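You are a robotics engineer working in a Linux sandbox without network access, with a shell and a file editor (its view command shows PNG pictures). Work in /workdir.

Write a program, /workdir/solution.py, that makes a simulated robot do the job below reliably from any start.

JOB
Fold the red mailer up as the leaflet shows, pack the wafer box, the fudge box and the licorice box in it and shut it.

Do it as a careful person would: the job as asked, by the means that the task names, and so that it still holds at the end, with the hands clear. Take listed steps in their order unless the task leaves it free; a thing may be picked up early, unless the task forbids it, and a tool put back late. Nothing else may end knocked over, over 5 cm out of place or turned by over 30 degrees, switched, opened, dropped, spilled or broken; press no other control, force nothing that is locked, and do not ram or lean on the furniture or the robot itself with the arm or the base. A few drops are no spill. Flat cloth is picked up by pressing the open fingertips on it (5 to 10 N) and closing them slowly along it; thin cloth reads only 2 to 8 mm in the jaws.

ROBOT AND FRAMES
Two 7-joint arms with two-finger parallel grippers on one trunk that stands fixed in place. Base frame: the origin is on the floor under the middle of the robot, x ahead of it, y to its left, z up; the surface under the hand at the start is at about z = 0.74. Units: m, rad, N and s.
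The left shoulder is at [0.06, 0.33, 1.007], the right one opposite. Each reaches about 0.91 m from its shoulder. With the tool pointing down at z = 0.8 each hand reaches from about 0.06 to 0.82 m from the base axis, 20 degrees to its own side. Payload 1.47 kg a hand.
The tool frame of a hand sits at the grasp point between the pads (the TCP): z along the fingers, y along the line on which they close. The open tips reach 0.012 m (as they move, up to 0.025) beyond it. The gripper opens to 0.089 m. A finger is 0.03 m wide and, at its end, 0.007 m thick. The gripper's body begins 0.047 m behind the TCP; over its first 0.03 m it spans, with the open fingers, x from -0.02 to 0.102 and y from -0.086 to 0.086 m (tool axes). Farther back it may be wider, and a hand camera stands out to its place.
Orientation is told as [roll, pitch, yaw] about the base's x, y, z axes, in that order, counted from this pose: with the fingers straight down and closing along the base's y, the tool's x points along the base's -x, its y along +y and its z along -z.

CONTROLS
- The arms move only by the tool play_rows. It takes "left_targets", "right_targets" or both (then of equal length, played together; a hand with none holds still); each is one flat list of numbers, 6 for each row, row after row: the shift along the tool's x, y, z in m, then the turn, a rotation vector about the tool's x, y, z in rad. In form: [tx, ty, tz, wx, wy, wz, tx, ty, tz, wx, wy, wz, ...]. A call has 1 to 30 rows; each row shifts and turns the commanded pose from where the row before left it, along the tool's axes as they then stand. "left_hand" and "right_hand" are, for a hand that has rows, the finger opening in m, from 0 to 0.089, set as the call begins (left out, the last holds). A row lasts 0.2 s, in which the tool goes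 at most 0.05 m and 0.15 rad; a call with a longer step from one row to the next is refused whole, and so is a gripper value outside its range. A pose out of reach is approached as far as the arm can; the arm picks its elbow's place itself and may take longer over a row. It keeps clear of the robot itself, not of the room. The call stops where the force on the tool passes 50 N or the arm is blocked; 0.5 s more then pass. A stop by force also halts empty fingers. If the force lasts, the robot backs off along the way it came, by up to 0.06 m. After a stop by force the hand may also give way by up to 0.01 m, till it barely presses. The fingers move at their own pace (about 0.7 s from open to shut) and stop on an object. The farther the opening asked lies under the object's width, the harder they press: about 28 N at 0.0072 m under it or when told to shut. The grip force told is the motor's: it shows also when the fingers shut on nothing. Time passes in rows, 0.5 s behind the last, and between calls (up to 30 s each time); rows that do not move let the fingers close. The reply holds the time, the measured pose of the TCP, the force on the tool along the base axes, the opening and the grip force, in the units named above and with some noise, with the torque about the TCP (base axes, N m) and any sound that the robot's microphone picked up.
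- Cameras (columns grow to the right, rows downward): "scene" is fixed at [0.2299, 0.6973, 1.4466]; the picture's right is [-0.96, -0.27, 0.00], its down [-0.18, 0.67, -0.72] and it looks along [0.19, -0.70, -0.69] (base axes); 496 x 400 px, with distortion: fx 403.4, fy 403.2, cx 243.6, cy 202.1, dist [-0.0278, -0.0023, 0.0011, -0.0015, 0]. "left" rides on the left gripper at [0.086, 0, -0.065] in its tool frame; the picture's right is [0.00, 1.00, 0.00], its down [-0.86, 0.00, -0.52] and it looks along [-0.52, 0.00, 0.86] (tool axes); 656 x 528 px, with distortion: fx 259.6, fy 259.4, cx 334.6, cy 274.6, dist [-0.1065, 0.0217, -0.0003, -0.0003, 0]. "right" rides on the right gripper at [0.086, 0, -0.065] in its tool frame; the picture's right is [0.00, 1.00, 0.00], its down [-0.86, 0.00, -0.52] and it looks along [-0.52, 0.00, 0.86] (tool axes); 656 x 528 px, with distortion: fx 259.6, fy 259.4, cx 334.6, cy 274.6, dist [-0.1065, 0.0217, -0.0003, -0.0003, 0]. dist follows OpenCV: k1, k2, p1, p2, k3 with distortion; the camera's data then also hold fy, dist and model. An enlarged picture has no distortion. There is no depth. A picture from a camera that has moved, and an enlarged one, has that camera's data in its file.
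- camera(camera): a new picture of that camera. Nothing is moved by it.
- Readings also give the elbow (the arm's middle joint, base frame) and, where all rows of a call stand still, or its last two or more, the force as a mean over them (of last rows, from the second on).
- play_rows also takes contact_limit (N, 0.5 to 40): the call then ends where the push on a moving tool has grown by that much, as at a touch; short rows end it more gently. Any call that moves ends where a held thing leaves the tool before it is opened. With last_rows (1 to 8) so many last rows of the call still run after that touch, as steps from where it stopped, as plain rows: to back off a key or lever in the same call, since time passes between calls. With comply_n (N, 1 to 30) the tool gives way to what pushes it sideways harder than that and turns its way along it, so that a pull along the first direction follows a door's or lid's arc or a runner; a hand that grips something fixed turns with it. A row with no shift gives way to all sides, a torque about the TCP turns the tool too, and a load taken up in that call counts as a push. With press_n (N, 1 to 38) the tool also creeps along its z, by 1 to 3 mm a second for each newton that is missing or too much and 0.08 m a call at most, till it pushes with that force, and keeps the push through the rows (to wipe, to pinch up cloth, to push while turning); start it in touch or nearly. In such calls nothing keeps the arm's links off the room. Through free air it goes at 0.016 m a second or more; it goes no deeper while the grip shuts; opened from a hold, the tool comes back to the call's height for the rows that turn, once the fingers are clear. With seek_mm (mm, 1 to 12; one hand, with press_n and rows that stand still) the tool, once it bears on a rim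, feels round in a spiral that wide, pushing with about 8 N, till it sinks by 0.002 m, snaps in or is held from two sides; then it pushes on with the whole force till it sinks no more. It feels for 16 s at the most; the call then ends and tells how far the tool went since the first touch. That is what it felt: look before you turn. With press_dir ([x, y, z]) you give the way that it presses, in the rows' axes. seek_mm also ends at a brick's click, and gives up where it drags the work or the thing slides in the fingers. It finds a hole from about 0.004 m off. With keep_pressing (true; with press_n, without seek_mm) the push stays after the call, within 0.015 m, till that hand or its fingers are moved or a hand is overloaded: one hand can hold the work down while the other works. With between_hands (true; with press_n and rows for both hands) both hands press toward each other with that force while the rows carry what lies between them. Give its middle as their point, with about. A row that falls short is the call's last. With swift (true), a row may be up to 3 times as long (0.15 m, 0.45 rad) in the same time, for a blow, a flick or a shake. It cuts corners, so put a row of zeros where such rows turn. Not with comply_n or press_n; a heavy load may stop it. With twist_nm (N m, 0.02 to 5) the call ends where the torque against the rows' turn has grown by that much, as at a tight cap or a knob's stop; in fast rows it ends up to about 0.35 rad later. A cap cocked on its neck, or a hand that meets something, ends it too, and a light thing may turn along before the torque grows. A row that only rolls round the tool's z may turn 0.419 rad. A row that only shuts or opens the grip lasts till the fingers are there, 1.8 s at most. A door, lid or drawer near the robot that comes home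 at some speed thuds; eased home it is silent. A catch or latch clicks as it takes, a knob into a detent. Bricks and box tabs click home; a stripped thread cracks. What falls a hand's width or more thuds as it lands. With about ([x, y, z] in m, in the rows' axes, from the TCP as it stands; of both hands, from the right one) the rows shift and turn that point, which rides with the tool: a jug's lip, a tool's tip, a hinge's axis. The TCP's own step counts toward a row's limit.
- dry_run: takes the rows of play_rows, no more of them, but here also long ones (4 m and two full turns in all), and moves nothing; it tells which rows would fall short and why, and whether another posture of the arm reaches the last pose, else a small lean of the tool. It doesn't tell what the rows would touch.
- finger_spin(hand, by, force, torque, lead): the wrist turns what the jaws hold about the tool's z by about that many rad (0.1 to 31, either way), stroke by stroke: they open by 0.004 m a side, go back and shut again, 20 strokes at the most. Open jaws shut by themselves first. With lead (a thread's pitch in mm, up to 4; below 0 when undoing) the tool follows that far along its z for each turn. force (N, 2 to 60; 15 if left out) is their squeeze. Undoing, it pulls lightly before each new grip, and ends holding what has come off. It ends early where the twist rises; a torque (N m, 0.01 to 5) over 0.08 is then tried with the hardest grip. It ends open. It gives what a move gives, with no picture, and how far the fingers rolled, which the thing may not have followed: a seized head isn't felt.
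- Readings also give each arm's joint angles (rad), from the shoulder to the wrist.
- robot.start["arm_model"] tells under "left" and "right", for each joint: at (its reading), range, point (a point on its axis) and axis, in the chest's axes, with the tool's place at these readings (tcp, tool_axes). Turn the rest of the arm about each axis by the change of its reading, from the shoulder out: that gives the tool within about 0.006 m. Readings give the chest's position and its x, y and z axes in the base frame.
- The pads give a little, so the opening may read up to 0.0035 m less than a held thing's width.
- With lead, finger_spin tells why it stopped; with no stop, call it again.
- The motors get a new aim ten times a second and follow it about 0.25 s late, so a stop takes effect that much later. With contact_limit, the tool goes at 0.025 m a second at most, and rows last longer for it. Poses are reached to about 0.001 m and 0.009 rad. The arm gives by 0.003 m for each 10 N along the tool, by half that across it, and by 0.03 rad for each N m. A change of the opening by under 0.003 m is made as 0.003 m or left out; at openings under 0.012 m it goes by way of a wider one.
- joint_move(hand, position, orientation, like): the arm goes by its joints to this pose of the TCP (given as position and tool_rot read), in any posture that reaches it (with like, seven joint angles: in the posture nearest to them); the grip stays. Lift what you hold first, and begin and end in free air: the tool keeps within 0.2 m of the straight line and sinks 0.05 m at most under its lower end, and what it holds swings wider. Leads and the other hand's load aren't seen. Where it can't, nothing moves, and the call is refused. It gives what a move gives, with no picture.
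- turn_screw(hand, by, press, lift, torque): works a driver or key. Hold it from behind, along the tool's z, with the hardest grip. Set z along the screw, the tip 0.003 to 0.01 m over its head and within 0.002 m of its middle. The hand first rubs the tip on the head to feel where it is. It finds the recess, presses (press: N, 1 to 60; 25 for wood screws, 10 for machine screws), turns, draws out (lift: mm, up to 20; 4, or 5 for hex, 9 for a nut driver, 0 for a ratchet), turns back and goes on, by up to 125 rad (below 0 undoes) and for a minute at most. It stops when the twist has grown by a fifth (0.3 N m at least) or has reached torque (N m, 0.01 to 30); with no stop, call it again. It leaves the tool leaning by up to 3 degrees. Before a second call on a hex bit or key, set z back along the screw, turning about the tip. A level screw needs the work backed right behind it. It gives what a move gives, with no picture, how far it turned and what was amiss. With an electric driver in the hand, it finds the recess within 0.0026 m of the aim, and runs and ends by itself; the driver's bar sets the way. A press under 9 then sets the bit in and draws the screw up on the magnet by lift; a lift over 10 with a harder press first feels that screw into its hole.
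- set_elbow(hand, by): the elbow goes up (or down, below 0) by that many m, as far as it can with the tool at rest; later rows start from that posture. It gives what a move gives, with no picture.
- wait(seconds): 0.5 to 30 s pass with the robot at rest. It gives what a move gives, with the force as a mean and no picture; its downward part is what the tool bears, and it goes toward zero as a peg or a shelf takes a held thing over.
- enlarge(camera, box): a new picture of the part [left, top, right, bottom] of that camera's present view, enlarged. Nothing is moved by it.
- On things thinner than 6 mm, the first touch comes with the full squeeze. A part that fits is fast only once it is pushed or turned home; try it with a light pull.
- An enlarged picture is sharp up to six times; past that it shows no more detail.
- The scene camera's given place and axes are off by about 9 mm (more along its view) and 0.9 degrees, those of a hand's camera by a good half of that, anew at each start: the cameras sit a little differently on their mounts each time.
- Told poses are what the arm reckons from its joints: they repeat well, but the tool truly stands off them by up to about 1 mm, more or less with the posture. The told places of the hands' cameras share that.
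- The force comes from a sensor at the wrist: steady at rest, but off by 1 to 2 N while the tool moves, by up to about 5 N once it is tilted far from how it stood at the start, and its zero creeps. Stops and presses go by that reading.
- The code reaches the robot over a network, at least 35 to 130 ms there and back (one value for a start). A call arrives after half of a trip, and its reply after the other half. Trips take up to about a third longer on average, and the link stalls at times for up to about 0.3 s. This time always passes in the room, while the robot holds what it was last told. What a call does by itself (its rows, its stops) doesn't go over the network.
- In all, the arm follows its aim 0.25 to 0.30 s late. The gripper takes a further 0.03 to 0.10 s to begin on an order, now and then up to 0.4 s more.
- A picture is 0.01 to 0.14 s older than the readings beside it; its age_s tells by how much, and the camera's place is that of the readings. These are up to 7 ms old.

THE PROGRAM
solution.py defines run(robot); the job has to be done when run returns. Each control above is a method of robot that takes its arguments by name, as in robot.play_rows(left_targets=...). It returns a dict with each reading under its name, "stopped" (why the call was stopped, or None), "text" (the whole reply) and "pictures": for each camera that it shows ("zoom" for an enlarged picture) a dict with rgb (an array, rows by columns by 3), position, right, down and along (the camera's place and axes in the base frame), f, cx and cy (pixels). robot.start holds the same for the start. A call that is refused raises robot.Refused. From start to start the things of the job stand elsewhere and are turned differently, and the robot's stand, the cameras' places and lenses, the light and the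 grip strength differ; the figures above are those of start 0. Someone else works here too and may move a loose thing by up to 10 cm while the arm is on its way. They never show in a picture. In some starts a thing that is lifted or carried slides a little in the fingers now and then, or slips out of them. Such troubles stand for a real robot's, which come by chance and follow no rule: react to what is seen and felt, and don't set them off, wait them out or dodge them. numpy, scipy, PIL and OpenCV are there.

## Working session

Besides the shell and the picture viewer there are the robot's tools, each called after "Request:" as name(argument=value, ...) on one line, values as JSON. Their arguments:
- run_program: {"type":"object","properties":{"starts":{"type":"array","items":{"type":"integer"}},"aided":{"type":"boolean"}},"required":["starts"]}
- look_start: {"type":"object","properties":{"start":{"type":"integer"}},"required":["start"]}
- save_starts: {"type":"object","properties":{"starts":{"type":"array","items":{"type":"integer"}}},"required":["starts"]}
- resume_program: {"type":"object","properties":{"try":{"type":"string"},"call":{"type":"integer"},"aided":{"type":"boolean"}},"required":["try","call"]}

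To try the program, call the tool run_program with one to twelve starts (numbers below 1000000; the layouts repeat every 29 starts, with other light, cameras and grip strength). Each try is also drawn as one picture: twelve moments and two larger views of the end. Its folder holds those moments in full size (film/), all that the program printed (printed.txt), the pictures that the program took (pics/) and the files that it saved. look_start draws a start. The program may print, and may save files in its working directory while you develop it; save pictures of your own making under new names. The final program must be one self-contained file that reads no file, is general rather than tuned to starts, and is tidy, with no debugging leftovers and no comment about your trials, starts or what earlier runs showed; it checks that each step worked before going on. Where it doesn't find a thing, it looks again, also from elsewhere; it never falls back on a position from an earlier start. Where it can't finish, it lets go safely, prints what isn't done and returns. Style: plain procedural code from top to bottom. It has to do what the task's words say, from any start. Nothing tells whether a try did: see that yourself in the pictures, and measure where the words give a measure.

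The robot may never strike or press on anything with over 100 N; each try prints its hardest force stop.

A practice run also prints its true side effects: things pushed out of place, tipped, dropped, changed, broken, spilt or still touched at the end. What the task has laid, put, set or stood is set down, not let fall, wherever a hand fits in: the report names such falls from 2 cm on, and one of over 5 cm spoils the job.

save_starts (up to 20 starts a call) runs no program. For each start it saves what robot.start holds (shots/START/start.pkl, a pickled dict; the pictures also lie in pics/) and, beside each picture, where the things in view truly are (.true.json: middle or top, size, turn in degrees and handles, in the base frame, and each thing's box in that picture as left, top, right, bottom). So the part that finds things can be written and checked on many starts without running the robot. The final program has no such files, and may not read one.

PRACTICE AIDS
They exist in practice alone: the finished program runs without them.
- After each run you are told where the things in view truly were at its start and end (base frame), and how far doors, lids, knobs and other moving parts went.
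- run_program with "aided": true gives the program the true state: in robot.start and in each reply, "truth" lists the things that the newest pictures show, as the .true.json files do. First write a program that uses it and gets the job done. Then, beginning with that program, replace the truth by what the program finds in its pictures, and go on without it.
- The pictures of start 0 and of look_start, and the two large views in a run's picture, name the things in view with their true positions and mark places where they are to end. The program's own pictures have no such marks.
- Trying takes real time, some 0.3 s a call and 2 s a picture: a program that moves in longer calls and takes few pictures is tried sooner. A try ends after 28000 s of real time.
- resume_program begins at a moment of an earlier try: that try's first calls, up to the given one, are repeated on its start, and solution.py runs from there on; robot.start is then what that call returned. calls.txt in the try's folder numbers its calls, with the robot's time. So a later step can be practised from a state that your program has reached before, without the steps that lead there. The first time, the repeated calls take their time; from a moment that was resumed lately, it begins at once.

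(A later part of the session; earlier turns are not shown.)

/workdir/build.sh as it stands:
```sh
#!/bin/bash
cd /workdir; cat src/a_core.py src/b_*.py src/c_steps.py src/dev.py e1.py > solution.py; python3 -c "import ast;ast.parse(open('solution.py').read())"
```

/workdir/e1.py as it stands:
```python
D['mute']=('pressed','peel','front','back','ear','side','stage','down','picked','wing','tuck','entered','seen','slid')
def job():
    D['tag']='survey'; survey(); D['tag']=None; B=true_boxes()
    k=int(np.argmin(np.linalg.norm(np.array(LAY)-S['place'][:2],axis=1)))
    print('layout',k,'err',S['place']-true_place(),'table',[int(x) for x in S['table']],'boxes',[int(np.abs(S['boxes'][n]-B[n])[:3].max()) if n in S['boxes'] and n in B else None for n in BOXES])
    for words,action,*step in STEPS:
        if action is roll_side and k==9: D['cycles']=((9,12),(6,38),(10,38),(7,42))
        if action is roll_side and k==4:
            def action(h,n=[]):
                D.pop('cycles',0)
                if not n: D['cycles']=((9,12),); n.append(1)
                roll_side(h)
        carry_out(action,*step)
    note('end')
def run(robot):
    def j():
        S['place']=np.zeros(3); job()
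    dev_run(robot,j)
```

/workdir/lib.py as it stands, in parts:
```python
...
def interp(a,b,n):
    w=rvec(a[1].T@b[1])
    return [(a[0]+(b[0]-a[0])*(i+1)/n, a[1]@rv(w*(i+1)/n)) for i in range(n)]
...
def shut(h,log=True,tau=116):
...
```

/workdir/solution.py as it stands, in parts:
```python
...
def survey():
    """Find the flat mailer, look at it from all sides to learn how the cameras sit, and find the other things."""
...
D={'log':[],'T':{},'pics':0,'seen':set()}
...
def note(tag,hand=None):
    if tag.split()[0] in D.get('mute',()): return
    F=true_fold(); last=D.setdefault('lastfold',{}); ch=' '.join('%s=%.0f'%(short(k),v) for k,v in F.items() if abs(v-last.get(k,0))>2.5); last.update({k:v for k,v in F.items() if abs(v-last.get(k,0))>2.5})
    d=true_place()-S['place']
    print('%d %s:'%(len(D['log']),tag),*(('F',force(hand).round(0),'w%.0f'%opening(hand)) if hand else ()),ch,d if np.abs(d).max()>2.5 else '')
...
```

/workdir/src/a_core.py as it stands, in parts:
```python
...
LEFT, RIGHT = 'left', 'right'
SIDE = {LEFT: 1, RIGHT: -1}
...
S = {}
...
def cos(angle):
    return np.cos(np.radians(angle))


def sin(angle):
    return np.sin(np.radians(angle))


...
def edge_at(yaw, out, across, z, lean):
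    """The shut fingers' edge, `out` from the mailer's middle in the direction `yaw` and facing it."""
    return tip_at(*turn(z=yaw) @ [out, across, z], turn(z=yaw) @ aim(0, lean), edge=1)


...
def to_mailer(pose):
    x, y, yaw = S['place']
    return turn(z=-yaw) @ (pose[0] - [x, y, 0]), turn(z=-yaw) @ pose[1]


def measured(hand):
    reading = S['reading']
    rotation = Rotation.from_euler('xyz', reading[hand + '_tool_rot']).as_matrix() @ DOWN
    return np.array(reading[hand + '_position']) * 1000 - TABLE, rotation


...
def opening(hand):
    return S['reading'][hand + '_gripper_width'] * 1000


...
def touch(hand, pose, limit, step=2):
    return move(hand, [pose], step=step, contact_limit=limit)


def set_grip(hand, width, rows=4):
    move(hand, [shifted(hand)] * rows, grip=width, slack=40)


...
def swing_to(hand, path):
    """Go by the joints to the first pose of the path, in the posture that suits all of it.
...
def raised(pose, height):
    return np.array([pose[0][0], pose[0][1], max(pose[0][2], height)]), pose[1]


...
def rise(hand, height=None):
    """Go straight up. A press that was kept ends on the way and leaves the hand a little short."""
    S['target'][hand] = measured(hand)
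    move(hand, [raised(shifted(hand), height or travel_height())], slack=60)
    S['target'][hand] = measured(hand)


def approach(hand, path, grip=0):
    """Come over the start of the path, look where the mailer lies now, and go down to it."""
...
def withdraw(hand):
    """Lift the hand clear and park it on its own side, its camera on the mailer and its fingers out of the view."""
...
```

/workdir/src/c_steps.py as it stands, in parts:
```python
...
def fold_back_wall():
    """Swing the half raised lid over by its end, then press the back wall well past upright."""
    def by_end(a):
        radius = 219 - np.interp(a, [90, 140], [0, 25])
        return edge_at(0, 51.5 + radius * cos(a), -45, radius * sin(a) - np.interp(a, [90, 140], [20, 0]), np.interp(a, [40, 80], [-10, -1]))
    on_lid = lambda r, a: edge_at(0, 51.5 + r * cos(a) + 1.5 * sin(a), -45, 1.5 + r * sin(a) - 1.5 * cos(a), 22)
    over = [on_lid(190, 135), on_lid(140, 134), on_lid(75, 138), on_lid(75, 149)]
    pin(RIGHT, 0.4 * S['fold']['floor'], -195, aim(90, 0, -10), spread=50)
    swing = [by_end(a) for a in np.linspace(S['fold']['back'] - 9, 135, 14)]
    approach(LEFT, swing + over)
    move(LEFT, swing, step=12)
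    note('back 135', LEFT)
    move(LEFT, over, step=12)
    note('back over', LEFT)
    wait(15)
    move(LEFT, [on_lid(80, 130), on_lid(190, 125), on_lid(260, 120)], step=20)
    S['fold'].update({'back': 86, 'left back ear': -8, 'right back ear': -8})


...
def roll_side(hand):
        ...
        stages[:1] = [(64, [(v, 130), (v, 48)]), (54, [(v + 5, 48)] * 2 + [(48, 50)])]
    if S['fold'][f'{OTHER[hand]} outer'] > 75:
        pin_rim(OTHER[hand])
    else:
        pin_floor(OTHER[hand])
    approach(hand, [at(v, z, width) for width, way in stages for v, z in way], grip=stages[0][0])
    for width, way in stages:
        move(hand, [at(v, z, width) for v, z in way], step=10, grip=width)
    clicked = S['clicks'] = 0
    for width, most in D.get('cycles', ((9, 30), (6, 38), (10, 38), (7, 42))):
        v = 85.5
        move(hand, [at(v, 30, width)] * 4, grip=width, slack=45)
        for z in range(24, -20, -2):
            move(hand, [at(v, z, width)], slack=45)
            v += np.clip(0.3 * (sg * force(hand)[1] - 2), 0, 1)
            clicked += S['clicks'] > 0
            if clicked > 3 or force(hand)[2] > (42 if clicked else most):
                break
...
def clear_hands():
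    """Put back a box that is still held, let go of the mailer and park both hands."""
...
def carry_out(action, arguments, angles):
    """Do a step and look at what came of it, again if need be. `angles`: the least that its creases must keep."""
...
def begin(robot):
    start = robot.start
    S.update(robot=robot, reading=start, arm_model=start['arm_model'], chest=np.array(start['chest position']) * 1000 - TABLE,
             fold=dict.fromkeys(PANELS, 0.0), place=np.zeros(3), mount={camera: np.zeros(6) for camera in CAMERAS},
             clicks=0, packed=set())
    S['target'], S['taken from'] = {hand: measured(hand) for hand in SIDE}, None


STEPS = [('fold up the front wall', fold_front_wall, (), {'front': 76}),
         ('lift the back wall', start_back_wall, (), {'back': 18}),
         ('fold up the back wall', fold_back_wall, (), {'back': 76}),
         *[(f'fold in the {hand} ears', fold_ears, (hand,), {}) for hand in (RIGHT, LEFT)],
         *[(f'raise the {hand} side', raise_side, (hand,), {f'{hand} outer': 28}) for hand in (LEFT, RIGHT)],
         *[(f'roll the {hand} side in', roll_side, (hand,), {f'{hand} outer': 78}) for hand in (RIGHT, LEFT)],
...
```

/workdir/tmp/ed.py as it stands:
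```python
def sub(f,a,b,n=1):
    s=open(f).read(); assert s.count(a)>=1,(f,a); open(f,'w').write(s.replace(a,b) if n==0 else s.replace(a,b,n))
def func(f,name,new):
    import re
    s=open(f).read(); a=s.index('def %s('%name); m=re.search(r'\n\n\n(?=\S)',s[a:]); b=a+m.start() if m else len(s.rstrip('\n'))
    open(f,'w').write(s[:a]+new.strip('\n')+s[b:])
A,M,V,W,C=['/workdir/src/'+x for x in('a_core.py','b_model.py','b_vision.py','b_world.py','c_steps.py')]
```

```bash
cd /workdir && cat runs/090_start32/printed.txt | tail -20; python3 tmp/lg.py 090:32 95 135 q | tail -42
```

```text
layout 3 err [-0.  -1.1  0. ] table [246, 792] boxes [4, 31, 1]
  93 front=9/9  111 front=91/88  134 back=-0/0  143 back=4/4  159 back=36/35Trying again: the mailer had moved.
  180 back=34/34  [190] refused it found no way there; nothing moved
Trying again: the left arm found no way to its next place.
  203 back=34/34Trying again: the left arm found no way to its next place.
  226 back=33/34Trying again: the left arm found no way to its next place.
  249 back=33/34FAILED RuntimeError('four tries were not enough') ['j:1235', 'job:1231', 'carry_out:1114']
95 play_ r n7 c2 tip[-135.1  -21.7    0. ] F[-0. -0. -0.] w0 q[0.77, 0.64, 0.26, 1.78, -0.18, 0.76, 1.14] M[498. 171.  -2.] front=9 
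96 play_ r n1  tip[-135.1  -21.6    2.3] F[ 0. -0. -0.] w0 q[0.77, 0.63, 0.26, 1.79, -0.18, 0.76, 1.16]  
97 play_ r n16 c3 tip[-129.7  -21.3    2.3] F[-1. -0. -0.] w0 q[0.77, 0.64, 0.26, 1.78, -0.18, 0.76, 1.15]  
98 play_ r n2  tip[-129.8  -21.5    0.2] F[ 0. -0.  0.] w0 q[0.76, 0.65, 0.26, 1.77, -0.18, 0.77, 1.13]  
99 play_ r n30 p13 tip[-121.7  -21.5   22.7] F[-13.  -4.   2.] w0 q[0.75, 0.63, 0.27, 1.72, -0.16, 0.85, 1.1] front=30 
100 play_ r n9 p13 tip[-100.8  -19.2   41.9] F[-6.  1.  3.] w0 q[0.73, 0.62, 0.27, 1.67, -0.16, 0.89, 1.07] front=59 
101 play_ r n5  tip[-78.6 -20.8  45.5] F[-3.  1.  1.] w0 q[0.71, 0.65, 0.26, 1.61, -0.16, 0.93, 1.04] front=81 
102 play_ r n11  tip[-23.5 -68.8  23.6] F[-12.  -3.  14.] w0 q[1.09, 0.54, -0.2, 1.98, -0.9, 0.45, 1.76] front=144 lfe=-19 rfe=-19 
103 wait front=148 lfe=-30 rfe=-30 
104 play_ r n14  tip[-95.1 -70.2 118.6] F[ 0.  0. -0.] w0 q[0.67, 0.37, 0.27, 1.82, -0.12, 0.97, 1.02] front=88 lfe=-15 rfe=-15 
105 play_ r n1  tip[-95.4 -70.  130.1] F[ 0. -0. -0.] w0 q[0.67, 0.36, 0.27, 1.81, -0.11, 1.0, 1.02]  
106 joint r n0  tip[ -47.6 -306.4  276.1] F[-0.  0.  0.] w0 q[-0.72, -0.44, 0.88, 2.11, 0.61, 1.34, 1.53]  
107 play_ l n5  tip[ 15.1 -20.7 117. ] F[-0. -0.  0.] w0 q[0.09, 0.24, 0.01, 2.08, 0.71, 1.09, -0.36] M[490. 172.  -2.]  
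108 joint l n0  tip[-59.  260.5 277.2] F[ 0. -0.  0.] w0 q[-0.38, -0.2, -0.04, 2.04, 0.24, 1.41, 1.1]  
109 camer  carry_out:job
110 camer  carry_out:job
111 camer  carry_out:job
112 play_ r n1  tip[ -39.2 -306.8  276.2] F[ 0. -0.  0.] w0 q[-0.72, -0.44, 0.88, 2.11, 0.61, 1.34, 1.53]  
113 joint r n0  tip[ -0.5  44.7 131.5] F[-1.  0.  1.] w0 q[0.63, 0.59, 0.3, 1.59, -0.1, 0.62, -2.19]  
114 camer  approach:pin
115 camer  approach:pin
116 camer  approach:pin
117 play_ r n4  tip[-0.8 43.7 56.3] F[-1.  0.  1.] w0 q[0.64, 0.71, 0.28, 1.64, -0.14, 0.46, -2.17]  
118 play_ r n2  tip[-0.3 44.1 12.5] F[-1.  0.  1.] w0 q[0.65, 0.79, 0.27, 1.63, -0.17, 0.38, -2.16]  
119 play_ r n6 c4 tip[-1.2 44.5  5.4] F[-1.  0.  2.] w0 q[0.65, 0.81, 0.26, 1.63, -0.17, 0.37, -2.16]  
120 play_ r n8 p23 tip[-0.2 44.4  4.3] F[-5. -8. 26.] w0 q[0.64, 0.81, 0.28, 1.64, -0.18, 0.34, -2.16]  
121 play_ l n1  tip[-59.7 259.3 277.2] F[-0. -0.  0.] w0 q[-0.38, -0.2, -0.04, 2.05, 0.24, 1.41, 1.1]  
122 joint l n0  tip[210.  119.1 129.6] F[-0.  0.  0.] w0 q[-0.3, 0.76, 0.57, 1.27, -0.4, 1.23, -2.56]  
123 camer  approach:start_back_wall
124 camer  approach:start_back_wall
125 play_ l n4  tip[211.6 119.5  40.6] F[-0. -0.  0.] w0 q[-0.29, 0.86, 0.52, 1.35, -0.46, 1.05, -2.53]  
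126 play_ l n3  tip[215.5 121.4   8.8] F[-0. -0.  0.] w0 q[-0.29, 0.9, 0.5, 1.4, -0.49, 0.94, -2.51]  
127 play_ l n7 c2 tip[215.2 121.7   0.6] F[-0.  0.  0.] w0 q[-0.29, 0.91, 0.5, 1.4, -0.5, 0.92, -2.51]  
128 play_ l n1  tip[217.3 121.9   1.8] F[-0.  0.  0.] w0 q[-0.28, 0.91, 0.49, 1.39, -0.5, 0.93, -2.51]  
129 play_ l n17 c3 tip[209.9 119.    1.2] F[1. 0. 1.] w0 q[-0.29, 0.89, 0.5, 1.44, -0.5, 0.91, -2.5]  
130 play_ l n2  tip[210.2 119.7   0.5] F[-0. -1.  3.] w0 q[-0.28, 0.9, 0.49, 1.42, -0.5, 0.92, -2.5]  
131 play_ l n29 p9 tip[173.9 115.9  78.8] F[-0.  0.  0.] w0 q[-0.37, 0.66, 0.57, 1.6, -0.43, 0.98, -2.5]  
132 play_ l n2  tip[207.3 127.3  79.2] F[-1. -0.  0.] w0 q[-0.32, 0.77, 0.54, 1.41, -0.44, 1.06, -2.54]  
133 camer  lift_edge:start_back_wall
134 camer  lift_edge:start_back_wall
135 play_ l n4  tip[217.1 123.7   8.2] F[-0. -0.  0.] w0 q[-0.28, 0.9, 0.49, 1.39, -0.49, 0.95, -2.51]  
```

```bash
cd /workdir/tmp && cat > p11.py <<'EOF'
from ed import *
sub(C,"""    def by_end(a):
        radius = 219 - np.interp(a, [90, 140], [0, 25])
        return edge_at(0, 51.5 + radius * cos(a), -45, radius * sin(a) - np.interp(a, [90, 140], [20, 0]), np.interp(a, [40, 80], [-10, -1]))
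""","""    def by_end(a, dz=0):
        radius, under = 219 - np.interp(a, [90, 140], [0, 25]), np.interp(a, [90, 140], [20, 0])
        return edge_at(0, 51.5 + radius * cos(a), -45, radius * sin(a) - under + dz, np.interp(a, [40, 80], [-10, -1]) - dz / 5)
""")
sub(C,"""    swing = [by_end(a) for a in np.linspace(S['fold']['back'] - 9, 135, 14)]
    approach(LEFT, swing + over)
""","""    start = S['fold']['back'] - 9
    swing = [by_end(a) for a in np.linspace(start, 135, 14)]
    approach(LEFT, [by_end(start, 60)] + swing + over)
""")
sub(C,"""    clicked = S['clicks'] = 0
""","""    clicked = S['clicks'] = 0
""")
EOF
python3 p11.py; cd ..
cat > src/d_run.py <<'EOF'


def run(robot):
    begin(robot)
    left_to_do = list(STEPS)
    try:
        survey()
        while left_to_do:
            carry_out(*left_to_do[0][1:])
            del left_to_do[0]
        print('The mailer is folded, packed and shut.')
    except (RuntimeError, robot.Refused) as trouble:
        print(f'Giving up: {trouble}. Not done: {", ".join(step[0] for step in left_to_do)}.')
        try:
            clear_hands()
        except (RuntimeError, robot.Refused) as trouble:
            print(f'The hands are not both parked: {trouble}.')
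EOF
cat > final.sh <<'EOF'
#!/bin/bash
# builds the final program: no overlay, no notes
cd /workdir; cat src/a_core.py src/b_*.py src/c_steps.py src/d_run.py | grep -v "^ *note(" | grep -v "S\['debug'\]" | sed -E "s/D\.get\('cycles', (.*)\):$/\1:/" > solution.py; python3 -c "import ast;ast.parse(open('solution.py').read())"; grep -n "note\|debug\|D\.\|D\[" solution.py; wc -l solution.py
EOF
chmod +x final.sh; ./final.sh; python3 -m pyflakes solution.py 2>&1 | head
python3 - <<'EOF'
import re
s=open('/workdir/e1.py').read()
s=s.replace("        if action is roll_side and k==9: D['cycles']=((9,12),(6,38),(10,38),(7,42))\n","")
open('/workdir/e1.py','w').write(s)
EOF
./build.sh
```

```text
1137 solution.py
python3.13: No module named pyflakes
```

```bash
cd /workdir/tmp && cat > p12.py <<'EOF'
from ed import *
func(C,'clear_hands','''
def put_box_back():
    place = to_mailer(S['taken from'])
    rise(RIGHT)
    swing_to(RIGHT, [raised(place, 150), place])
    touch(RIGHT, place, 3, step=5)
    S['taken from'] = None
    set_grip(RIGHT, opening(RIGHT) + 15)


def clear_hands():
    """Put back a box that is still held, let go of the mailer and park both hands."""
    for _ in range(3):
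        try:
            if S['taken from'] is not None:
                put_box_back()
            for hand in sorted(SIDE, key=lambda hand: -measured(hand)[0][2]):
                S['target'][hand] = measured(hand)
                if S['reading'][hand + '_gripper_force'] > 3 and 3 < opening(hand) < 70:
                    set_grip(hand, opening(hand) + 14)
                withdraw(hand)
            return
        except RuntimeError as trouble:
            print(f'Trying again: {trouble}.')
    raise RuntimeError('the hands could not be parked')
''')
EOF
python3 p12.py; cd ..; ./build.sh
```

```text
(no output)
```

Request:
run_program(starts=[30,32,33,40,42,43], aided=true)

```text
start 30: the program ran to its end; ended at 954 s after 544 calls; force stops 0; side effects: none; picture: runs/091_start30/film.png
truly, at the start (base frame, m): red mailer middle [0.559, 0.11, 0.741], turned -39.0 degrees; wafer box middle [0.673, -0.379, 0.758], turned -134.0 degrees; red mailer inside top [0.562, 0.113, 0.743], turned -39.0 degrees; fudge box middle [0.607, -0.325, 0.759], turned -129.0 degrees; licorice box middle [0.542, -0.271, 0.758], turned -124.0 degrees; red mailer left front ear middle [0.421, 0.117, 0.741], turned to -0.0 degrees (shut 90.0, open 0.0); red mailer front wall middle [0.507, 0.045, 0.741], turned to 0.0 degrees (shut 90.0, open 0.0); red mailer left outer wall middle [0.462, 0.188, 0.741], turned to -0.0 degrees (shut 90.0, open 0.0); red mailer left wall top middle [0.435, 0.21, 0.741], turned to -0.0 degrees (shut 90.0, open 0.0); red mailer left inner wall middle [0.409, 0.231, 0.741], turned to -0.0 degrees (shut 90.0, open 0.0); red mailer left back ear middle [0.523, 0.244, 0.741], turned to 0.0 degrees (shut 90.0, open 0.0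); red mailer back wall middle [0.612, 0.174, 0.741], turned to -0.0 degrees (shut 90.0, open 0.0); red mailer right front ear middle [0.596, -0.025, 0.741], turned to -0.0 degrees (shut 90.0, open 0.0); red mailer right outer wall middle [0.657, 0.031, 0.741], turned to -0.0 degrees (shut 90.0, open 0.0); red mailer left lid wing middle [0.581, 0.303, 0.741], turned to 0.0 degrees (shut 90.0, open 0.0); red mailer right back ear middle [0.698, 0.102, 0.741], turned to 0.0 degrees (shut 90.0, open 0.0)
truly, at the end (base frame, m): red mailer middle [0.484, 0.169, 0.741], turned -86.0 degrees; wafer box middle [0.673, -0.379, 0.758], turned -134.0 degrees; red mailer inside top [0.488, 0.169, 0.743], turned -86.0 degrees; fudge box middle [0.607, -0.325, 0.759], turned -129.0 degrees; licorice box middle [0.493, 0.14, 0.752], turned -176.0 degrees; red mailer left lid wing middle [0.53, 0.277, 0.854], turned to -1.3 degrees (shut 90.0, open 0.0); red mailer right lid wing middle [0.545, 0.068, 0.854], turned to -1.3 degrees (shut 90.0, open 0.0); red mailer left wall top middle [0.478, 0.259, 0.804], turned to 90.6 degrees (shut 90.0, open 0.0); red mailer tuck flap middle [0.539, 0.173, 0.932], turned to 1.1 degrees (shut 90.0, open 0.0); red mailer left outer wall middle [0.477, 0.262, 0.773], turned to 89.6 degrees (shut 90.0, open 0.0); red mailer right wall top middle [0.49, 0.079, 0.805], turned to 90.0 degrees (shut 90.0, open 0.0); red mailer left inner wall middle [0.478, 0.255, 0.774], turned to 88.7 degrees (shut 90.0, open 0.0); red mailer lid middle [0.537, 0.173, 0.854], turned to -0.7 degrees (shut 90.0, open 0.0); red mailer right front ear middle [0.461, 0.077, 0.772], turned to 89.6 degrees (shut 90.0, open 0.0); red mailer right outer wall middle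 [0.49, 0.076, 0.773], turned to 89.6 degrees (shut 90.0, open 0.0); red mailer right inner wall middle [0.49, 0.083, 0.774], turned to 89.3 degrees (shut 90.0, open 0.0)
truly, parts that move: red mailer left front ear turns from 90 (shut) to 0 (open) degrees: -0 at the start, -32.3 to 164.6 on the way, 89.4 at the end; red mailer front wall turns from 90 (shut) to 0 (open) degrees: 0 at the start, 0 to 148 on the way, 89.3 at the end; red mailer left outer wall turns from 90 (shut) to 0 (open) degrees: -0 at the start, -0 to 91 on the way, 89.6 at the end; red mailer left wall top turns from 90 (shut) to 0 (open) degrees: -0 at the start, -0.2 to 91.8 on the way, 90.6 at the end; red mailer left inner wall turns from 90 (shut) to 0 (open) degrees: -0 at the start, -0 to 135.2 on the way, 88.7 at the end; red mailer left back ear turns from 90 (shut) to 0 (open) degrees: 0 at the start, -20.7 to 172 on the way, 89.5 at the end; red mailer back wall turns from 90 (shut) to 0 (open) degrees: -0 at the start, -0 to 145.2 on the way, 89.3 at the end; red mailer right front ear turns from 90 (shut) to 0 (open) degrees: -0 at the start, -32.3 to 167.3 on the way, 89.6 at the end
layout 1 err [ 0.7 -1.1 -0. ] table [399, 891] boxes [1, None, 3]
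  100 front=7/8  120 front=90/88  161 back=0/1  170 back=3/4  192 back=35/35  222 back=88/86  339 li=4/4  348 li=7/6  368 lo=48/49  391 ri=4/4  400 ri=7/6  420 ro=48/49  [446] heard: click
450 rolled z6 4: F [-9. -5. 26.] w10 lfe=94 front=88 lo=49 lt=9 li=36 lbe=100 back=88 rfe=89 ro=90 rbe=89 rt=91 ri=89 
  461 ro=89/90  [486] heard: click
490 rolled z10 4: F [-5.  1. 26.] w10 lfe=89 lo=90 lt=92 li=88 lbe=89 
  503 lo=91/90Trying again: the fudge box was not seen.
FAILED RuntimeError('the fudge box was not seen') ['j:1249', 'job:1245', 'carry_out:1126', 'see_box:1052']

start 32: the program ran to its end; ended at 1268 s after 722 calls; force stops 0; side effects: none; picture: runs/091_start32/film.png
truly, at the start (base frame, m): red mailer middle [0.413, 0.024, 0.741], turned -124.0 degrees; wafer box middle [0.488, -0.306, 0.758], turned -65.0 degrees; red mailer inside top [0.417, 0.021, 0.743], turned -124.0 degrees; fudge box middle [0.414, -0.349, 0.759], turned -60.0 degrees; licorice box middle [0.341, -0.391, 0.758], turned -55.0 degrees; treat board middle [0.414, -0.349, 0.744], turned -60.0 degrees; red mailer back wall middle [0.482, -0.023, 0.741], turned to -0.0 degrees (shut 90.0, open 0.0); red mailer left back ear middle [0.544, 0.071, 0.741], turned to 0.0 degrees (shut 90.0, open 0.0); red mailer lid middle [0.549, -0.069, 0.741], turned to -0.0 degrees (shut 90.0, open 0.0); red mailer left outer wall middle [0.484, 0.127, 0.741], turned to -0.0 degrees (shut 90.0, open 0.0); red mailer right back ear middle [0.418, -0.115, 0.741], turned to 0.0 degrees (shut 90.0, open 0.0); red mailer front wall middle [0.345, 0.07, 0.741], turned to 0.0 degrees (shut 90.0, open 0.0); red mailer left lid wing middle [0.608, 0.018, 0.741], turned to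 0.0 degrees (shut 90.0, open 0.0); red mailer right outer wall middle [0.343, -0.08, 0.741], turned to -0.0 degrees (shut 90.0, open 0.0); red mailer left wall top middle [0.503, 0.156, 0.741], turned to -0.0 degrees (shut 90.0, open 0.0); red mailer left front ear middle [0.409, 0.163, 0.741], turned to -0.0 degrees (shut 90.0, open 0.0)
truly, at the end (base frame, m): red mailer left wall top middle [0.503, 0.264, 0.804], turned to 92.5 degrees (shut 90.0, open 0.0); red mailer left outer wall middle [0.504, 0.267, 0.773], turned to 89.6 degrees (shut 90.0, open 0.0); red mailer left lid wing middle [0.505, 0.254, 0.779], turned to 92.8 degrees (shut 90.0, open 0.0); red mailer left inner wall middle [0.503, 0.26, 0.774], turned to 86.9 degrees (shut 90.0, open 0.0); red mailer right wall top middle [0.497, 0.083, 0.805], turned to 89.8 degrees (shut 90.0, open 0.0); red mailer right outer wall middle [0.497, 0.08, 0.773], turned to 89.6 degrees (shut 90.0, open 0.0); red mailer right inner wall middle [0.498, 0.087, 0.774], turned to 89.5 degrees (shut 90.0, open 0.0); red mailer lid middle [0.501, 0.173, 0.802], turned to 91.4 degrees (shut 90.0, open 0.0); treat board middle [0.414, -0.349, 0.744], turned -60.0 degrees; red mailer front wall middle [0.449, 0.175, 0.773], turned to 89.3 degrees (shut 90.0, open 0.0); red mailer back wall middle [0.551, 0.172, 0.773], turned to 91.1 degrees (shut 90.0, open 0.0)
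truly, parts that move: red mailer back wall turns from 90 (shut) to 0 (open) degrees: -0 at the start, -0 to 145 on the way, 91.1 at the end; red mailer left back ear turns from 90 (shut) to 0 (open) degrees: 0 at the start, -20.2 to 171.9 on the way, 89.5 at the end; red mailer lid turns from 90 (shut) to 0 (open) degrees: -0 at the start, -1.3 to 91.5 on the way, 91.4 at the end; red mailer left outer wall turns from 90 (shut) to 0 (open) degrees: -0 at the start, -0 to 90.5 on the way, 89.6 at the end; red mailer right back ear turns from 90 (shut) to 0 (open) degrees: 0 at the start, -20.2 to 167.8 on the way, 89.6 at the end; red mailer front wall turns from 90 (shut) to 0 (open) degrees: 0 at the start, 0 to 147.6 on the way, 89.3 at the end; red mailer left lid wing turns from 90 (shut) to 0 (open) degrees: 0 at the start, -2.1 to 163.3 on the way, 92.8 at the end; red mailer right outer wall turns from 90 (shut) to 0 (open) degrees: -0 at the start, -0.1 to 90.7 on the way, 89.6 at the end
layout 3 err [-0.1 -1.  -0. ] table [249, 792] boxes [4, 33, 1]
  82 front=8/8  102 front=91/88  125 back=-0/0  134 back=4/4  152 back=36/35  182 back=88/86  317 li=3/5  326 li=11/11  346 lo=46/47  369 ri=4/3  378 ri=7/6  398 ro=46/48  [429] heard: click
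433 rolled z4 4: F [-6. -3. 28.] w10 back=88 lbe=99 lo=47 rbe=89 front=89 ro=90 lfe=96 rt=91 ri=89 li=36 rfe=89 
  448 ro=90/90  [473] heard: click
477 rolled z8 4: F [-7.  4. 33.] w10 lbe=90 lo=90 lt=94 lfe=90 li=86 
  490 lo=90/90  [564] refused it found no way there; nothing moved
  619 rw=100/98  650 tuck=49/50  683 lw=98/93699 onflap 20: F [-1.  1.  6.] w49 lid=14 lw=93 rw=98 tuck=111 
  721 lid=90/91 tuck=89/88721 end: back=91 lid=91 tuck=88

start 33: the program ran to its end; ended at 982 s after 562 calls; force stops 0; side effects: none; picture: runs/091_start33/film.png
truly, at the start (base frame, m): red mailer middle [0.41, 0.077, 0.741], turned -91.0 degrees; wafer box middle [0.384, -0.244, 0.758], turned 83.0 degrees; red mailer inside top [0.414, 0.077, 0.743], turned -91.0 degrees; fudge box middle [0.469, -0.247, 0.759], turned 88.0 degrees; licorice box middle [0.554, -0.25, 0.758], turned 93.0 degrees; red mailer back wall middle [0.493, 0.075, 0.741], turned to -0.0 degrees (shut 90.0, open 0.0); red mailer left back ear middle [0.495, 0.187, 0.741], turned to 0.0 degrees (shut 90.0, open 0.0); red mailer left outer wall middle [0.413, 0.202, 0.741], turned to -0.0 degrees (shut 90.0, open 0.0); red mailer front wall middle [0.328, 0.079, 0.741], turned to 0.0 degrees (shut 90.0, open 0.0); red mailer lid middle [0.575, 0.073, 0.741], turned to -0.0 degrees (shut 90.0, open 0.0); red mailer left wall top middle [0.414, 0.237, 0.741], turned to -0.0 degrees (shut 90.0, open 0.0); red mailer left lid wing middle [0.577, 0.178, 0.741], turned to 0.0 degrees (shut 90.0, open 0.0); red mailer left front ear middle [0.332, 0.191, 0.741], turned to -0.0 degrees (shut 90.0, open 0.0); red mailer right back ear middle [0.489, -0.038, 0.741], turned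 to 0.0 degrees (shut 90.0, open 0.0); red mailer right outer wall middle [0.407, -0.048, 0.741], turned to -0.0 degrees (shut 90.0, open 0.0); red mailer left inner wall middle [0.415, 0.27, 0.741], turned to -0.0 degrees (shut 90.0, open 0.0)
truly, at the end (base frame, m): red mailer middle [0.489, 0.166, 0.741], turned -97.0 degrees; wafer box middle [0.384, -0.244, 0.758], turned 83.0 degrees; red mailer inside top [0.493, 0.166, 0.743], turned -97.0 degrees; fudge box middle [0.469, -0.247, 0.759], turned 88.0 degrees; licorice box middle [0.554, -0.25, 0.758], turned 93.0 degrees; red mailer left inner wall middle [0.507, 0.307, 0.824], turned to 34.2 degrees (shut 90.0, open 0.0); red mailer right lid wing middle [0.538, 0.054, 0.854], turned to -1.2 degrees (shut 90.0, open 0.0); red mailer left lid wing middle [0.564, 0.263, 0.854], turned to -1.2 degrees (shut 90.0, open 0.0); red mailer left wall top middle [0.506, 0.303, 0.791], turned to 4.3 degrees (shut 90.0, open 0.0); red mailer right inner wall middle [0.476, 0.055, 0.814], turned to 2.0 degrees (shut 90.0, open 0.0); red mailer right wall top middle [0.473, 0.032, 0.789], turned to 85.9 degrees (shut 90.0, open 0.0); treat board middle [0.469, -0.247, 0.744], turned 88.0 degrees; red mailer left outer wall middle [0.504, 0.28, 0.765], turned to 47.8 degrees (shut 90.0, open 0.0); red mailer tuck flap middle [0.558, 0.158, 0.931], turned to 1.1 degrees (shut 90.0, open 0.0); red mailer left front ear middle [0.47, 0.258, 0.773], turned to 94.7 degrees (shut 90.0, open 0.0); red mailer right outer wall middle [0.475, 0.052, 0.764], turned to 45.1 degrees (shut 90.0, open 0.0)
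truly, parts that move: red mailer back wall turns from 90 (shut) to 0 (open) degrees: -0 at the start, -0 to 145.8 on the way, 85.2 at the end; red mailer left back ear turns from 90 (shut) to 0 (open) degrees: 0 at the start, -22.4 to 172 on the way, 99.7 at the end; red mailer left outer wall turns from 90 (shut) to 0 (open) degrees: -0 at the start, -0 to 90.8 on the way, 47.8 at the end; red mailer front wall turns from 90 (shut) to 0 (open) degrees: 0 at the start, 0 to 148 on the way, 86.5 at the end; red mailer lid turns from 90 (shut) to 0 (open) degrees: -0 at the start, -1.2 to 12 on the way, -1 at the end; red mailer left wall top turns from 90 (shut) to 0 (open) degrees: -0 at the start, -0.2 to 16.1 on the way, 4.3 at the end; red mailer left lid wing turns from 90 (shut) to 0 (open) degrees: 0 at the start, -2.1 to 11.9 on the way, -1.2 at the end; red mailer left front ear turns from 90 (shut) to 0 (open) degrees: -0 at the start, -32.4 to 165 on the way, 94.7 at the end
layout 4 err [ 0.3 -0.4 -0.1] table [204, 738] boxes [1, 1, 1]
  74 front=9/9  94 front=91/88  117 back=3/3  139 back=34/34  169 back=88/86  304 li=4/5  313 li=8/8  333 lo=48/48  356 ri=3/3  365 ri=7/6  385 ro=49/48416 rolled z16 0: F [-3. -3. 13.] w9 back=86 lbe=100 lo=48 front=87 lt=4 lfe=95 rbe=90 ro=90 li=34 ri=119 rt=60 rfe=90 
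Trying again: the right tab did not click home.
  431 ro=55/52456 rolled z16 0: F [-4. -5. 32.] w42 back=92 rbe=133 ro=83 ri=83 rt=33 rfe=98 
465 rolled z10 0: F [-5. -5. 39.] w43 ri=71 rt=44 
474 rolled z10 0: F [-6. -5. 39.] w43 rbe=130 ri=75 rt=41 rw=-3 
486 rolled z4 0: F [-5. -4. 42.] w45 ro=87 ri=57 rt=58 
Trying again: the right tab did not click home.
  499 ro=56/52Trying again: the right hand did not get where it was sent (fell short).
  524 ro=34/34Trying again: the right hand did not get where it was sent (fell short).
  562 ro=45/45FAILED RuntimeError('four tries were not enough') ['j:1249', 'job:1245', 'carry_out:1129']

start 40: the program ran to its end; ended at 1052 s after 590 calls; force stops 0; side effects: none; picture: runs/091_start40/film.png
truly, at the start (base frame, m): red mailer middle [0.503, 0.151, 0.741], turned -86.0 degrees; wafer box middle [0.504, -0.225, 0.758], turned 65.0 degrees; red mailer inside top [0.507, 0.151, 0.743], turned -86.0 degrees; fudge box middle [0.584, -0.254, 0.759], turned 70.0 degrees; licorice box middle [0.664, -0.283, 0.758], turned 75.0 degrees; red mailer front wall middle [0.42, 0.145, 0.741], turned to 0.0 degrees (shut 90.0, open 0.0); red mailer right front ear middle [0.43, 0.033, 0.741], turned to -0.0 degrees (shut 90.0, open 0.0); red mailer left front ear middle [0.413, 0.257, 0.741], turned to -0.0 degrees (shut 90.0, open 0.0); treat board middle [0.584, -0.254, 0.744], turned 70.0 degrees; red mailer right outer wall middle [0.512, 0.026, 0.741], turned to -0.0 degrees (shut 90.0, open 0.0); red mailer left outer wall middle [0.493, 0.276, 0.741], turned to -0.0 degrees (shut 90.0, open 0.0); red mailer right wall top middle [0.515, -0.009, 0.741], turned to -0.0 degrees (shut 90.0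, open 0.0); red mailer right inner wall middle [0.517, -0.042, 0.741], turned to -0.0 degrees (shut 90.0, open 0.0); red mailer back wall middle [0.586, 0.157, 0.741], turned to -0.0 degrees (shut 90.0, open 0.0); red mailer left wall top middle [0.491, 0.31, 0.741], turned to -0.0 degrees (shut 90.0, open 0.0); red mailer right back ear middle [0.593, 0.045, 0.741], turned to 0.0 degrees (shut 90.0, open 0.0)
truly, at the end (base frame, m): red mailer middle [0.5, 0.178, 0.741], turned -91.0 degrees; wafer box middle [0.504, -0.225, 0.758], turned 65.0 degrees; red mailer inside top [0.504, 0.178, 0.743], turned -91.0 degrees; fudge box middle [0.471, 0.024, 0.75], turned -3.0 degrees; licorice box middle [0.508, 0.147, 0.752], turned -1.0 degrees; red mailer left lid wing middle [0.557, 0.281, 0.854], turned to -1.3 degrees (shut 90.0, open 0.0); red mailer left wall top middle [0.503, 0.268, 0.804], turned to 93.1 degrees (shut 90.0, open 0.0); red mailer right lid wing middle [0.551, 0.071, 0.854], turned to -1.1 degrees (shut 90.0, open 0.0); red mailer tuck flap middle [0.555, 0.176, 0.932], turned to 1.1 degrees (shut 90.0, open 0.0); red mailer left outer wall middle [0.503, 0.271, 0.773], turned to 89.6 degrees (shut 90.0, open 0.0); red mailer left inner wall middle [0.503, 0.264, 0.773], turned to 86.2 degrees (shut 90.0, open 0.0); red mailer right wall top middle [0.498, 0.087, 0.805], turned to 88.8 degrees (shut 90.0, open 0.0); red mailer lid middle [0.554, 0.176, 0.854], turned to -0.7 degrees (shut 90.0, open 0.0); treat board middle [0.584, -0.254, 0.744], turned 70.0 degrees; red mailer right outer wall middle [0.498, 0.084, 0.773], turned to 89.6 degrees (shut 90.0, open 0.0); red mailer right inner wall middle [0.498, 0.091, 0.774], turned to 90.6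 degrees (shut 90.0, open 0.0)
truly, parts that move: red mailer front wall turns from 90 (shut) to 0 (open) degrees: 0 at the start, 0 to 147.6 on the way, 89.4 at the end; red mailer right front ear turns from 90 (shut) to 0 (open) degrees: -0 at the start, -30.5 to 163.3 on the way, 89.8 at the end; red mailer left front ear turns from 90 (shut) to 0 (open) degrees: -0 at the start, -30.5 to 169.1 on the way, 89.4 at the end; red mailer right outer wall turns from 90 (shut) to 0 (open) degrees: -0 at the start, -0 to 90.5 on the way, 89.6 at the end; red mailer left outer wall turns from 90 (shut) to 0 (open) degrees: -0 at the start, -0 to 90.5 on the way, 89.6 at the end; red mailer right wall top turns from 90 (shut) to 0 (open) degrees: -0 at the start, -0.3 to 90.7 on the way, 88.8 at the end; red mailer right inner wall turns from 90 (shut) to 0 (open) degrees: -0 at the start, -0.4 to 139 on the way, 90.6 at the end; red mailer back wall turns from 90 (shut) to 0 (open) degrees: -0 at the start, -0 to 145.5 on the way, 89.5 at the end
layout 11 err [-0.5  0.   0.1] table [396, 909] boxes [11, 34, 1]
  70 front=9/8  90 front=93/88  131 back=0/-0  140 back=3/2  158 back=35/34  188 back=87/86  323 li=3/4  332 li=11/10  352 lo=47/47  375 ri=2/5  384 ri=9/10  404 ro=47/47  [437] heard: click
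441 rolled z4 4: F [-2. -2. 27.] w10 front=88 rfe=89 lfe=93 ro=90 lo=47 rt=91 ri=90 back=88 rbe=89 lbe=99 li=34 
  456 ro=90/90  [482] heard: click
485 rolled z8 4: F [-6.  4. 33.] w9 lfe=90 lo=90 lt=94 lbe=90 li=86 
  498 lo=91/90  [545] heard: thud
Trying again: the box slipped out of the fingers.
Trying again: the fingers came down on the fudge box.
Trying again: the fingers came down on the fudge box.
Trying again: the fingers came down on the fudge box.
FAILED RuntimeError('four tries were not enough') ['j:1249', 'job:1245', 'carry_out:1129']

start 42: the program ran to its end; ended at 1291 s after 718 calls; force stops 0; side effects: none; picture: runs/091_start42/film.png
truly, at the start (base frame, m): red mailer middle [0.44, 0.136, 0.741], turned -125.0 degrees; wafer box middle [0.385, -0.281, 0.758], turned 129.0 degrees; red mailer inside top [0.443, 0.134, 0.743], turned -125.0 degrees; fudge box middle [0.446, -0.222, 0.759], turned 134.0 degrees; licorice box middle [0.507, -0.162, 0.758], turned 139.0 degrees; red mailer front wall middle [0.372, 0.183, 0.741], turned to 0.0 degrees (shut 90.0, open 0.0); red mailer back wall middle [0.508, 0.089, 0.741], turned to -0.0 degrees (shut 90.0, open 0.0); red mailer left outer wall middle [0.511, 0.239, 0.741], turned to -0.0 degrees (shut 90.0, open 0.0); red mailer left front ear middle [0.437, 0.275, 0.741], turned to -0.0 degrees (shut 90.0, open 0.0); red mailer right outer wall middle [0.369, 0.033, 0.741], turned to -0.0 degrees (shut 90.0, open 0.0); red mailer left back ear middle [0.571, 0.182, 0.741], turned to 0.0 degrees (shut 90.0, open 0.0); red mailer right front ear middle [0.309, 0.09, 0.741], turned to -0.0 degrees (shut 90.0, open 0.0); red mailer left wall top middle [0.531,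 0.267, 0.741], turned to -0.0 degrees (shut 90.0, open 0.0); red mailer right back ear middle [0.443, -0.003, 0.741], turned to 0.0 degrees (shut 90.0, open 0.0); red mailer right wall top middle [0.349, 0.005, 0.741], turned to -0.0 degrees (shut 90.0, open 0.0); treat board middle [0.446, -0.222, 0.744], turned 134.0 degrees
truly, at the end (base frame, m): red mailer left wall top middle [0.503, 0.293, 0.805], turned to 89.8 degrees (shut 90.0, open 0.0); treat board middle [0.446, -0.222, 0.744], turned 134.0 degrees; red mailer left outer wall middle [0.504, 0.297, 0.773], turned to 89.6 degrees (shut 90.0, open 0.0); red mailer left lid wing middle [0.505, 0.283, 0.779], turned to 94.7 degrees (shut 90.0, open 0.0); red mailer left inner wall middle [0.503, 0.289, 0.774], turned to 89.6 degrees (shut 90.0, open 0.0); red mailer lid middle [0.5, 0.203, 0.802], turned to 91.4 degrees (shut 90.0, open 0.0); red mailer right wall top middle [0.496, 0.113, 0.805], turned to 87.8 degrees (shut 90.0, open 0.0); red mailer front wall middle [0.448, 0.205, 0.773], turned to 89.3 degrees (shut 90.0, open 0.0); red mailer tuck flap middle [0.451, 0.205, 0.772], turned to 88.2 degrees (shut 90.0, open 0.0); red mailer right outer wall middle [0.496, 0.11, 0.773], turned to 89.6 degrees (shut 90.0, open 0.0); red mailer right inner wall middle [0.496, 0.117, 0.774], turned to 91.5 degrees (shut 90.0, open 0.0); red mailer back wall middle [0.551, 0.201, 0.773], turned to 91.1 degrees (shut 90.0, open 0.0)
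truly, parts that move: red mailer front wall turns from 90 (shut) to 0 (open) degrees: 0 at the start, 0 to 147 on the way, 89.3 at the end; red mailer back wall turns from 90 (shut) to 0 (open) degrees: -0 at the start, -0 to 145.3 on the way, 91.1 at the end; red mailer left outer wall turns from 90 (shut) to 0 (open) degrees: -0 at the start, -0 to 90.5 on the way, 89.6 at the end; red mailer left front ear turns from 90 (shut) to 0 (open) degrees: -0 at the start, -27.9 to 165.7 on the way, 89.4 at the end; red mailer right outer wall turns from 90 (shut) to 0 (open) degrees: -0 at the start, -0 to 90.9 on the way, 89.6 at the end; red mailer left back ear turns from 90 (shut) to 0 (open) degrees: 0 at the start, -20.9 to 160.9 on the way, 89.4 at the end; red mailer right front ear turns from 90 (shut) to 0 (open) degrees: -0 at the start, -27.9 to 168.9 on the way, 89.4 at the end; red mailer left wall top turns from 90 (shut) to 0 (open) degrees: -0 at the start, -0.1 to 91.4 on the way, 89.8 at the end
layout 13 err [-0.6 -0.   0.1] table [246, 753] boxes [0, 1, 2]
  85 front=9/8  105 front=91/88  128 back=0/0  137 back=4/4  155 back=35/35  193 back=87/86  328 li=4/5  337 li=12/11  357 lo=48/48  380 ri=5/5  400 ro=47/91  [428] heard: click
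431 rolled z6 4: F [-5. -4. 25.] w10 front=88 back=88 lo=48 lfe=95 ro=90 lbe=91 rfe=90 rbe=90 rt=89 ri=92 li=32 
  442 ro=90/90  [467] heard: click
471 rolled z10 4: F [-6.  3. 25.] w10 lo=90 lfe=90 lt=91 li=89 
  484 lo=90/90  [532] refused it found no way there; nothing moved
  614 rw=99/97  645 tuck=44/46  678 lw=102/95694 onflap 19: F [-2.  0.  6.] w48 rw=97 lid=14 lw=95 tuck=110 
  717 lid=89/91 tuck=89/88717 end: back=91 lid=91 tuck=88

start 43: the program ran to its end; ended at 1266 s after 708 calls; force stops 0; side effects: none; picture: runs/091_start43/film.png
truly, at the start (base frame, m): red mailer middle [0.582, 0.087, 0.741], turned -60.0 degrees; wafer box middle [0.618, -0.327, 0.758], turned -171.0 degrees; red mailer inside top [0.586, 0.089, 0.743], turned -60.0 degrees; fudge box middle [0.597, -0.245, 0.759], turned -166.0 degrees; licorice box middle [0.577, -0.162, 0.758], turned -161.0 degrees; red mailer left front ear middle [0.455, 0.143, 0.741], turned to -0.0 degrees (shut 90.0, open 0.0); red mailer front wall middle [0.511, 0.045, 0.741], turned to 0.0 degrees (shut 90.0, open 0.0); red mailer left outer wall middle [0.52, 0.195, 0.741], turned to -0.0 degrees (shut 90.0, open 0.0); red mailer left wall top middle [0.502, 0.225, 0.741], turned to -0.0 degrees (shut 90.0, open 0.0); red mailer left inner wall middle [0.485, 0.254, 0.741], turned to -0.0 degrees (shut 90.0, open 0.0); red mailer left back ear middle [0.597, 0.225, 0.741], turned to 0.0 degrees (shut 90.0, open 0.0); treat board middle [0.597, -0.245, 0.744], turned -166.0 degrees; red mailer back wall middle [0.654, 0.128, 0.741], turned to -0.0 degrees (shut 90.0, open 0.0); red mailer right front ear middle [0.568, -0.052, 0.741], turned to -0.0 degrees (shut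 90.0, open 0.0); red mailer right outer wall middle [0.645, -0.022, 0.741], turned to -0.0 degrees (shut 90.0, open 0.0); red mailer left lid wing middle [0.672, 0.26, 0.741], turned to 0.0 degrees (shut 90.0, open 0.0)
truly, at the end (base frame, m): red mailer left wall top middle [0.474, 0.26, 0.804], turned to 91.2 degrees (shut 90.0, open 0.0); red mailer left outer wall middle [0.474, 0.263, 0.773], turned to 89.6 degrees (shut 90.0, open 0.0); red mailer left lid wing middle [0.476, 0.249, 0.779], turned to 95.5 degrees (shut 90.0, open 0.0); red mailer left inner wall middle [0.474, 0.256, 0.774], turned to 88.2 degrees (shut 90.0, open 0.0); red mailer right wall top middle [0.487, 0.08, 0.805], turned to 86.5 degrees (shut 90.0, open 0.0); red mailer right outer wall middle [0.487, 0.076, 0.773], turned to 89.6 degrees (shut 90.0, open 0.0); red mailer right inner wall middle [0.486, 0.083, 0.774], turned to 92.8 degrees (shut 90.0, open 0.0); treat board middle [0.597, -0.245, 0.744], turned -166.0 degrees; red mailer lid middle [0.481, 0.17, 0.802], turned to 91.4 degrees (shut 90.0, open 0.0); red mailer front wall middle [0.429, 0.166, 0.773], turned to 89.3 degrees (shut 90.0, open 0.0); red mailer back wall middle [0.531, 0.173, 0.773], turned to 91.1 degrees (shut 90.0, open 0.0)
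truly, parts that move: red mailer left front ear turns from 90 (shut) to 0 (open) degrees: -0 at the start, -32.6 to 164.3 on the way, 89.4 at the end; red mailer front wall turns from 90 (shut) to 0 (open) degrees: 0 at the start, 0 to 148.1 on the way, 89.3 at the end; red mailer left outer wall turns from 90 (shut) to 0 (open) degrees: -0 at the start, -0 to 90.5 on the way, 89.6 at the end; red mailer left wall top turns from 90 (shut) to 0 (open) degrees: -0 at the start, -0.3 to 92.5 on the way, 91.2 at the end; red mailer left inner wall turns from 90 (shut) to 0 (open) degrees: -0 at the start, -0 to 140.5 on the way, 88.2 at the end; red mailer left back ear turns from 90 (shut) to 0 (open) degrees: 0 at the start, -7.3 to 172 on the way, 89.4 at the end; red mailer back wall turns from 90 (shut) to 0 (open) degrees: -0 at the start, -0 to 144.5 on the way, 91.1 at the end; red mailer right front ear turns from 90 (shut) to 0 (open) degrees: -0 at the start, -32.6 to 163.4 on the way, 89.4 at the end
layout 14 err [ 0.6 -1.   0.1] table [399, 897] boxes [0, 1, 7]
  85 front=8/8  105 front=89/88  146 back=0/1  155 back=4/4  177 back=35/35  207 back=87/85  324 li=4/4  333 li=7/6  353 lo=48/48  376 ri=4/4  385 ri=8/7  405 ro=47/48  [431] heard: click
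434 rolled z8 4: F [-10.  -3.  25.] w10 lfe=94 front=88 lo=48 li=40 lbe=99 back=88 rfe=89 ro=90 rbe=89 rt=88 ri=93 
  445 ro=91/90  [471] heard: click
474 rolled z8 4: F [-5.  4. 31.] w10 lfe=90 lo=90 lt=92 li=88 lbe=90 
  487 lo=89/90  606 rw=101/95  637 tuck=47/50  670 lw=101/96686 onflap 16: F [-1.  1.  6.] w49 lw=96 lid=12 tuck=112 rw=94 
  708 lid=84/91 tuck=89/88708 end: back=91 lid=91 tuck=88
```

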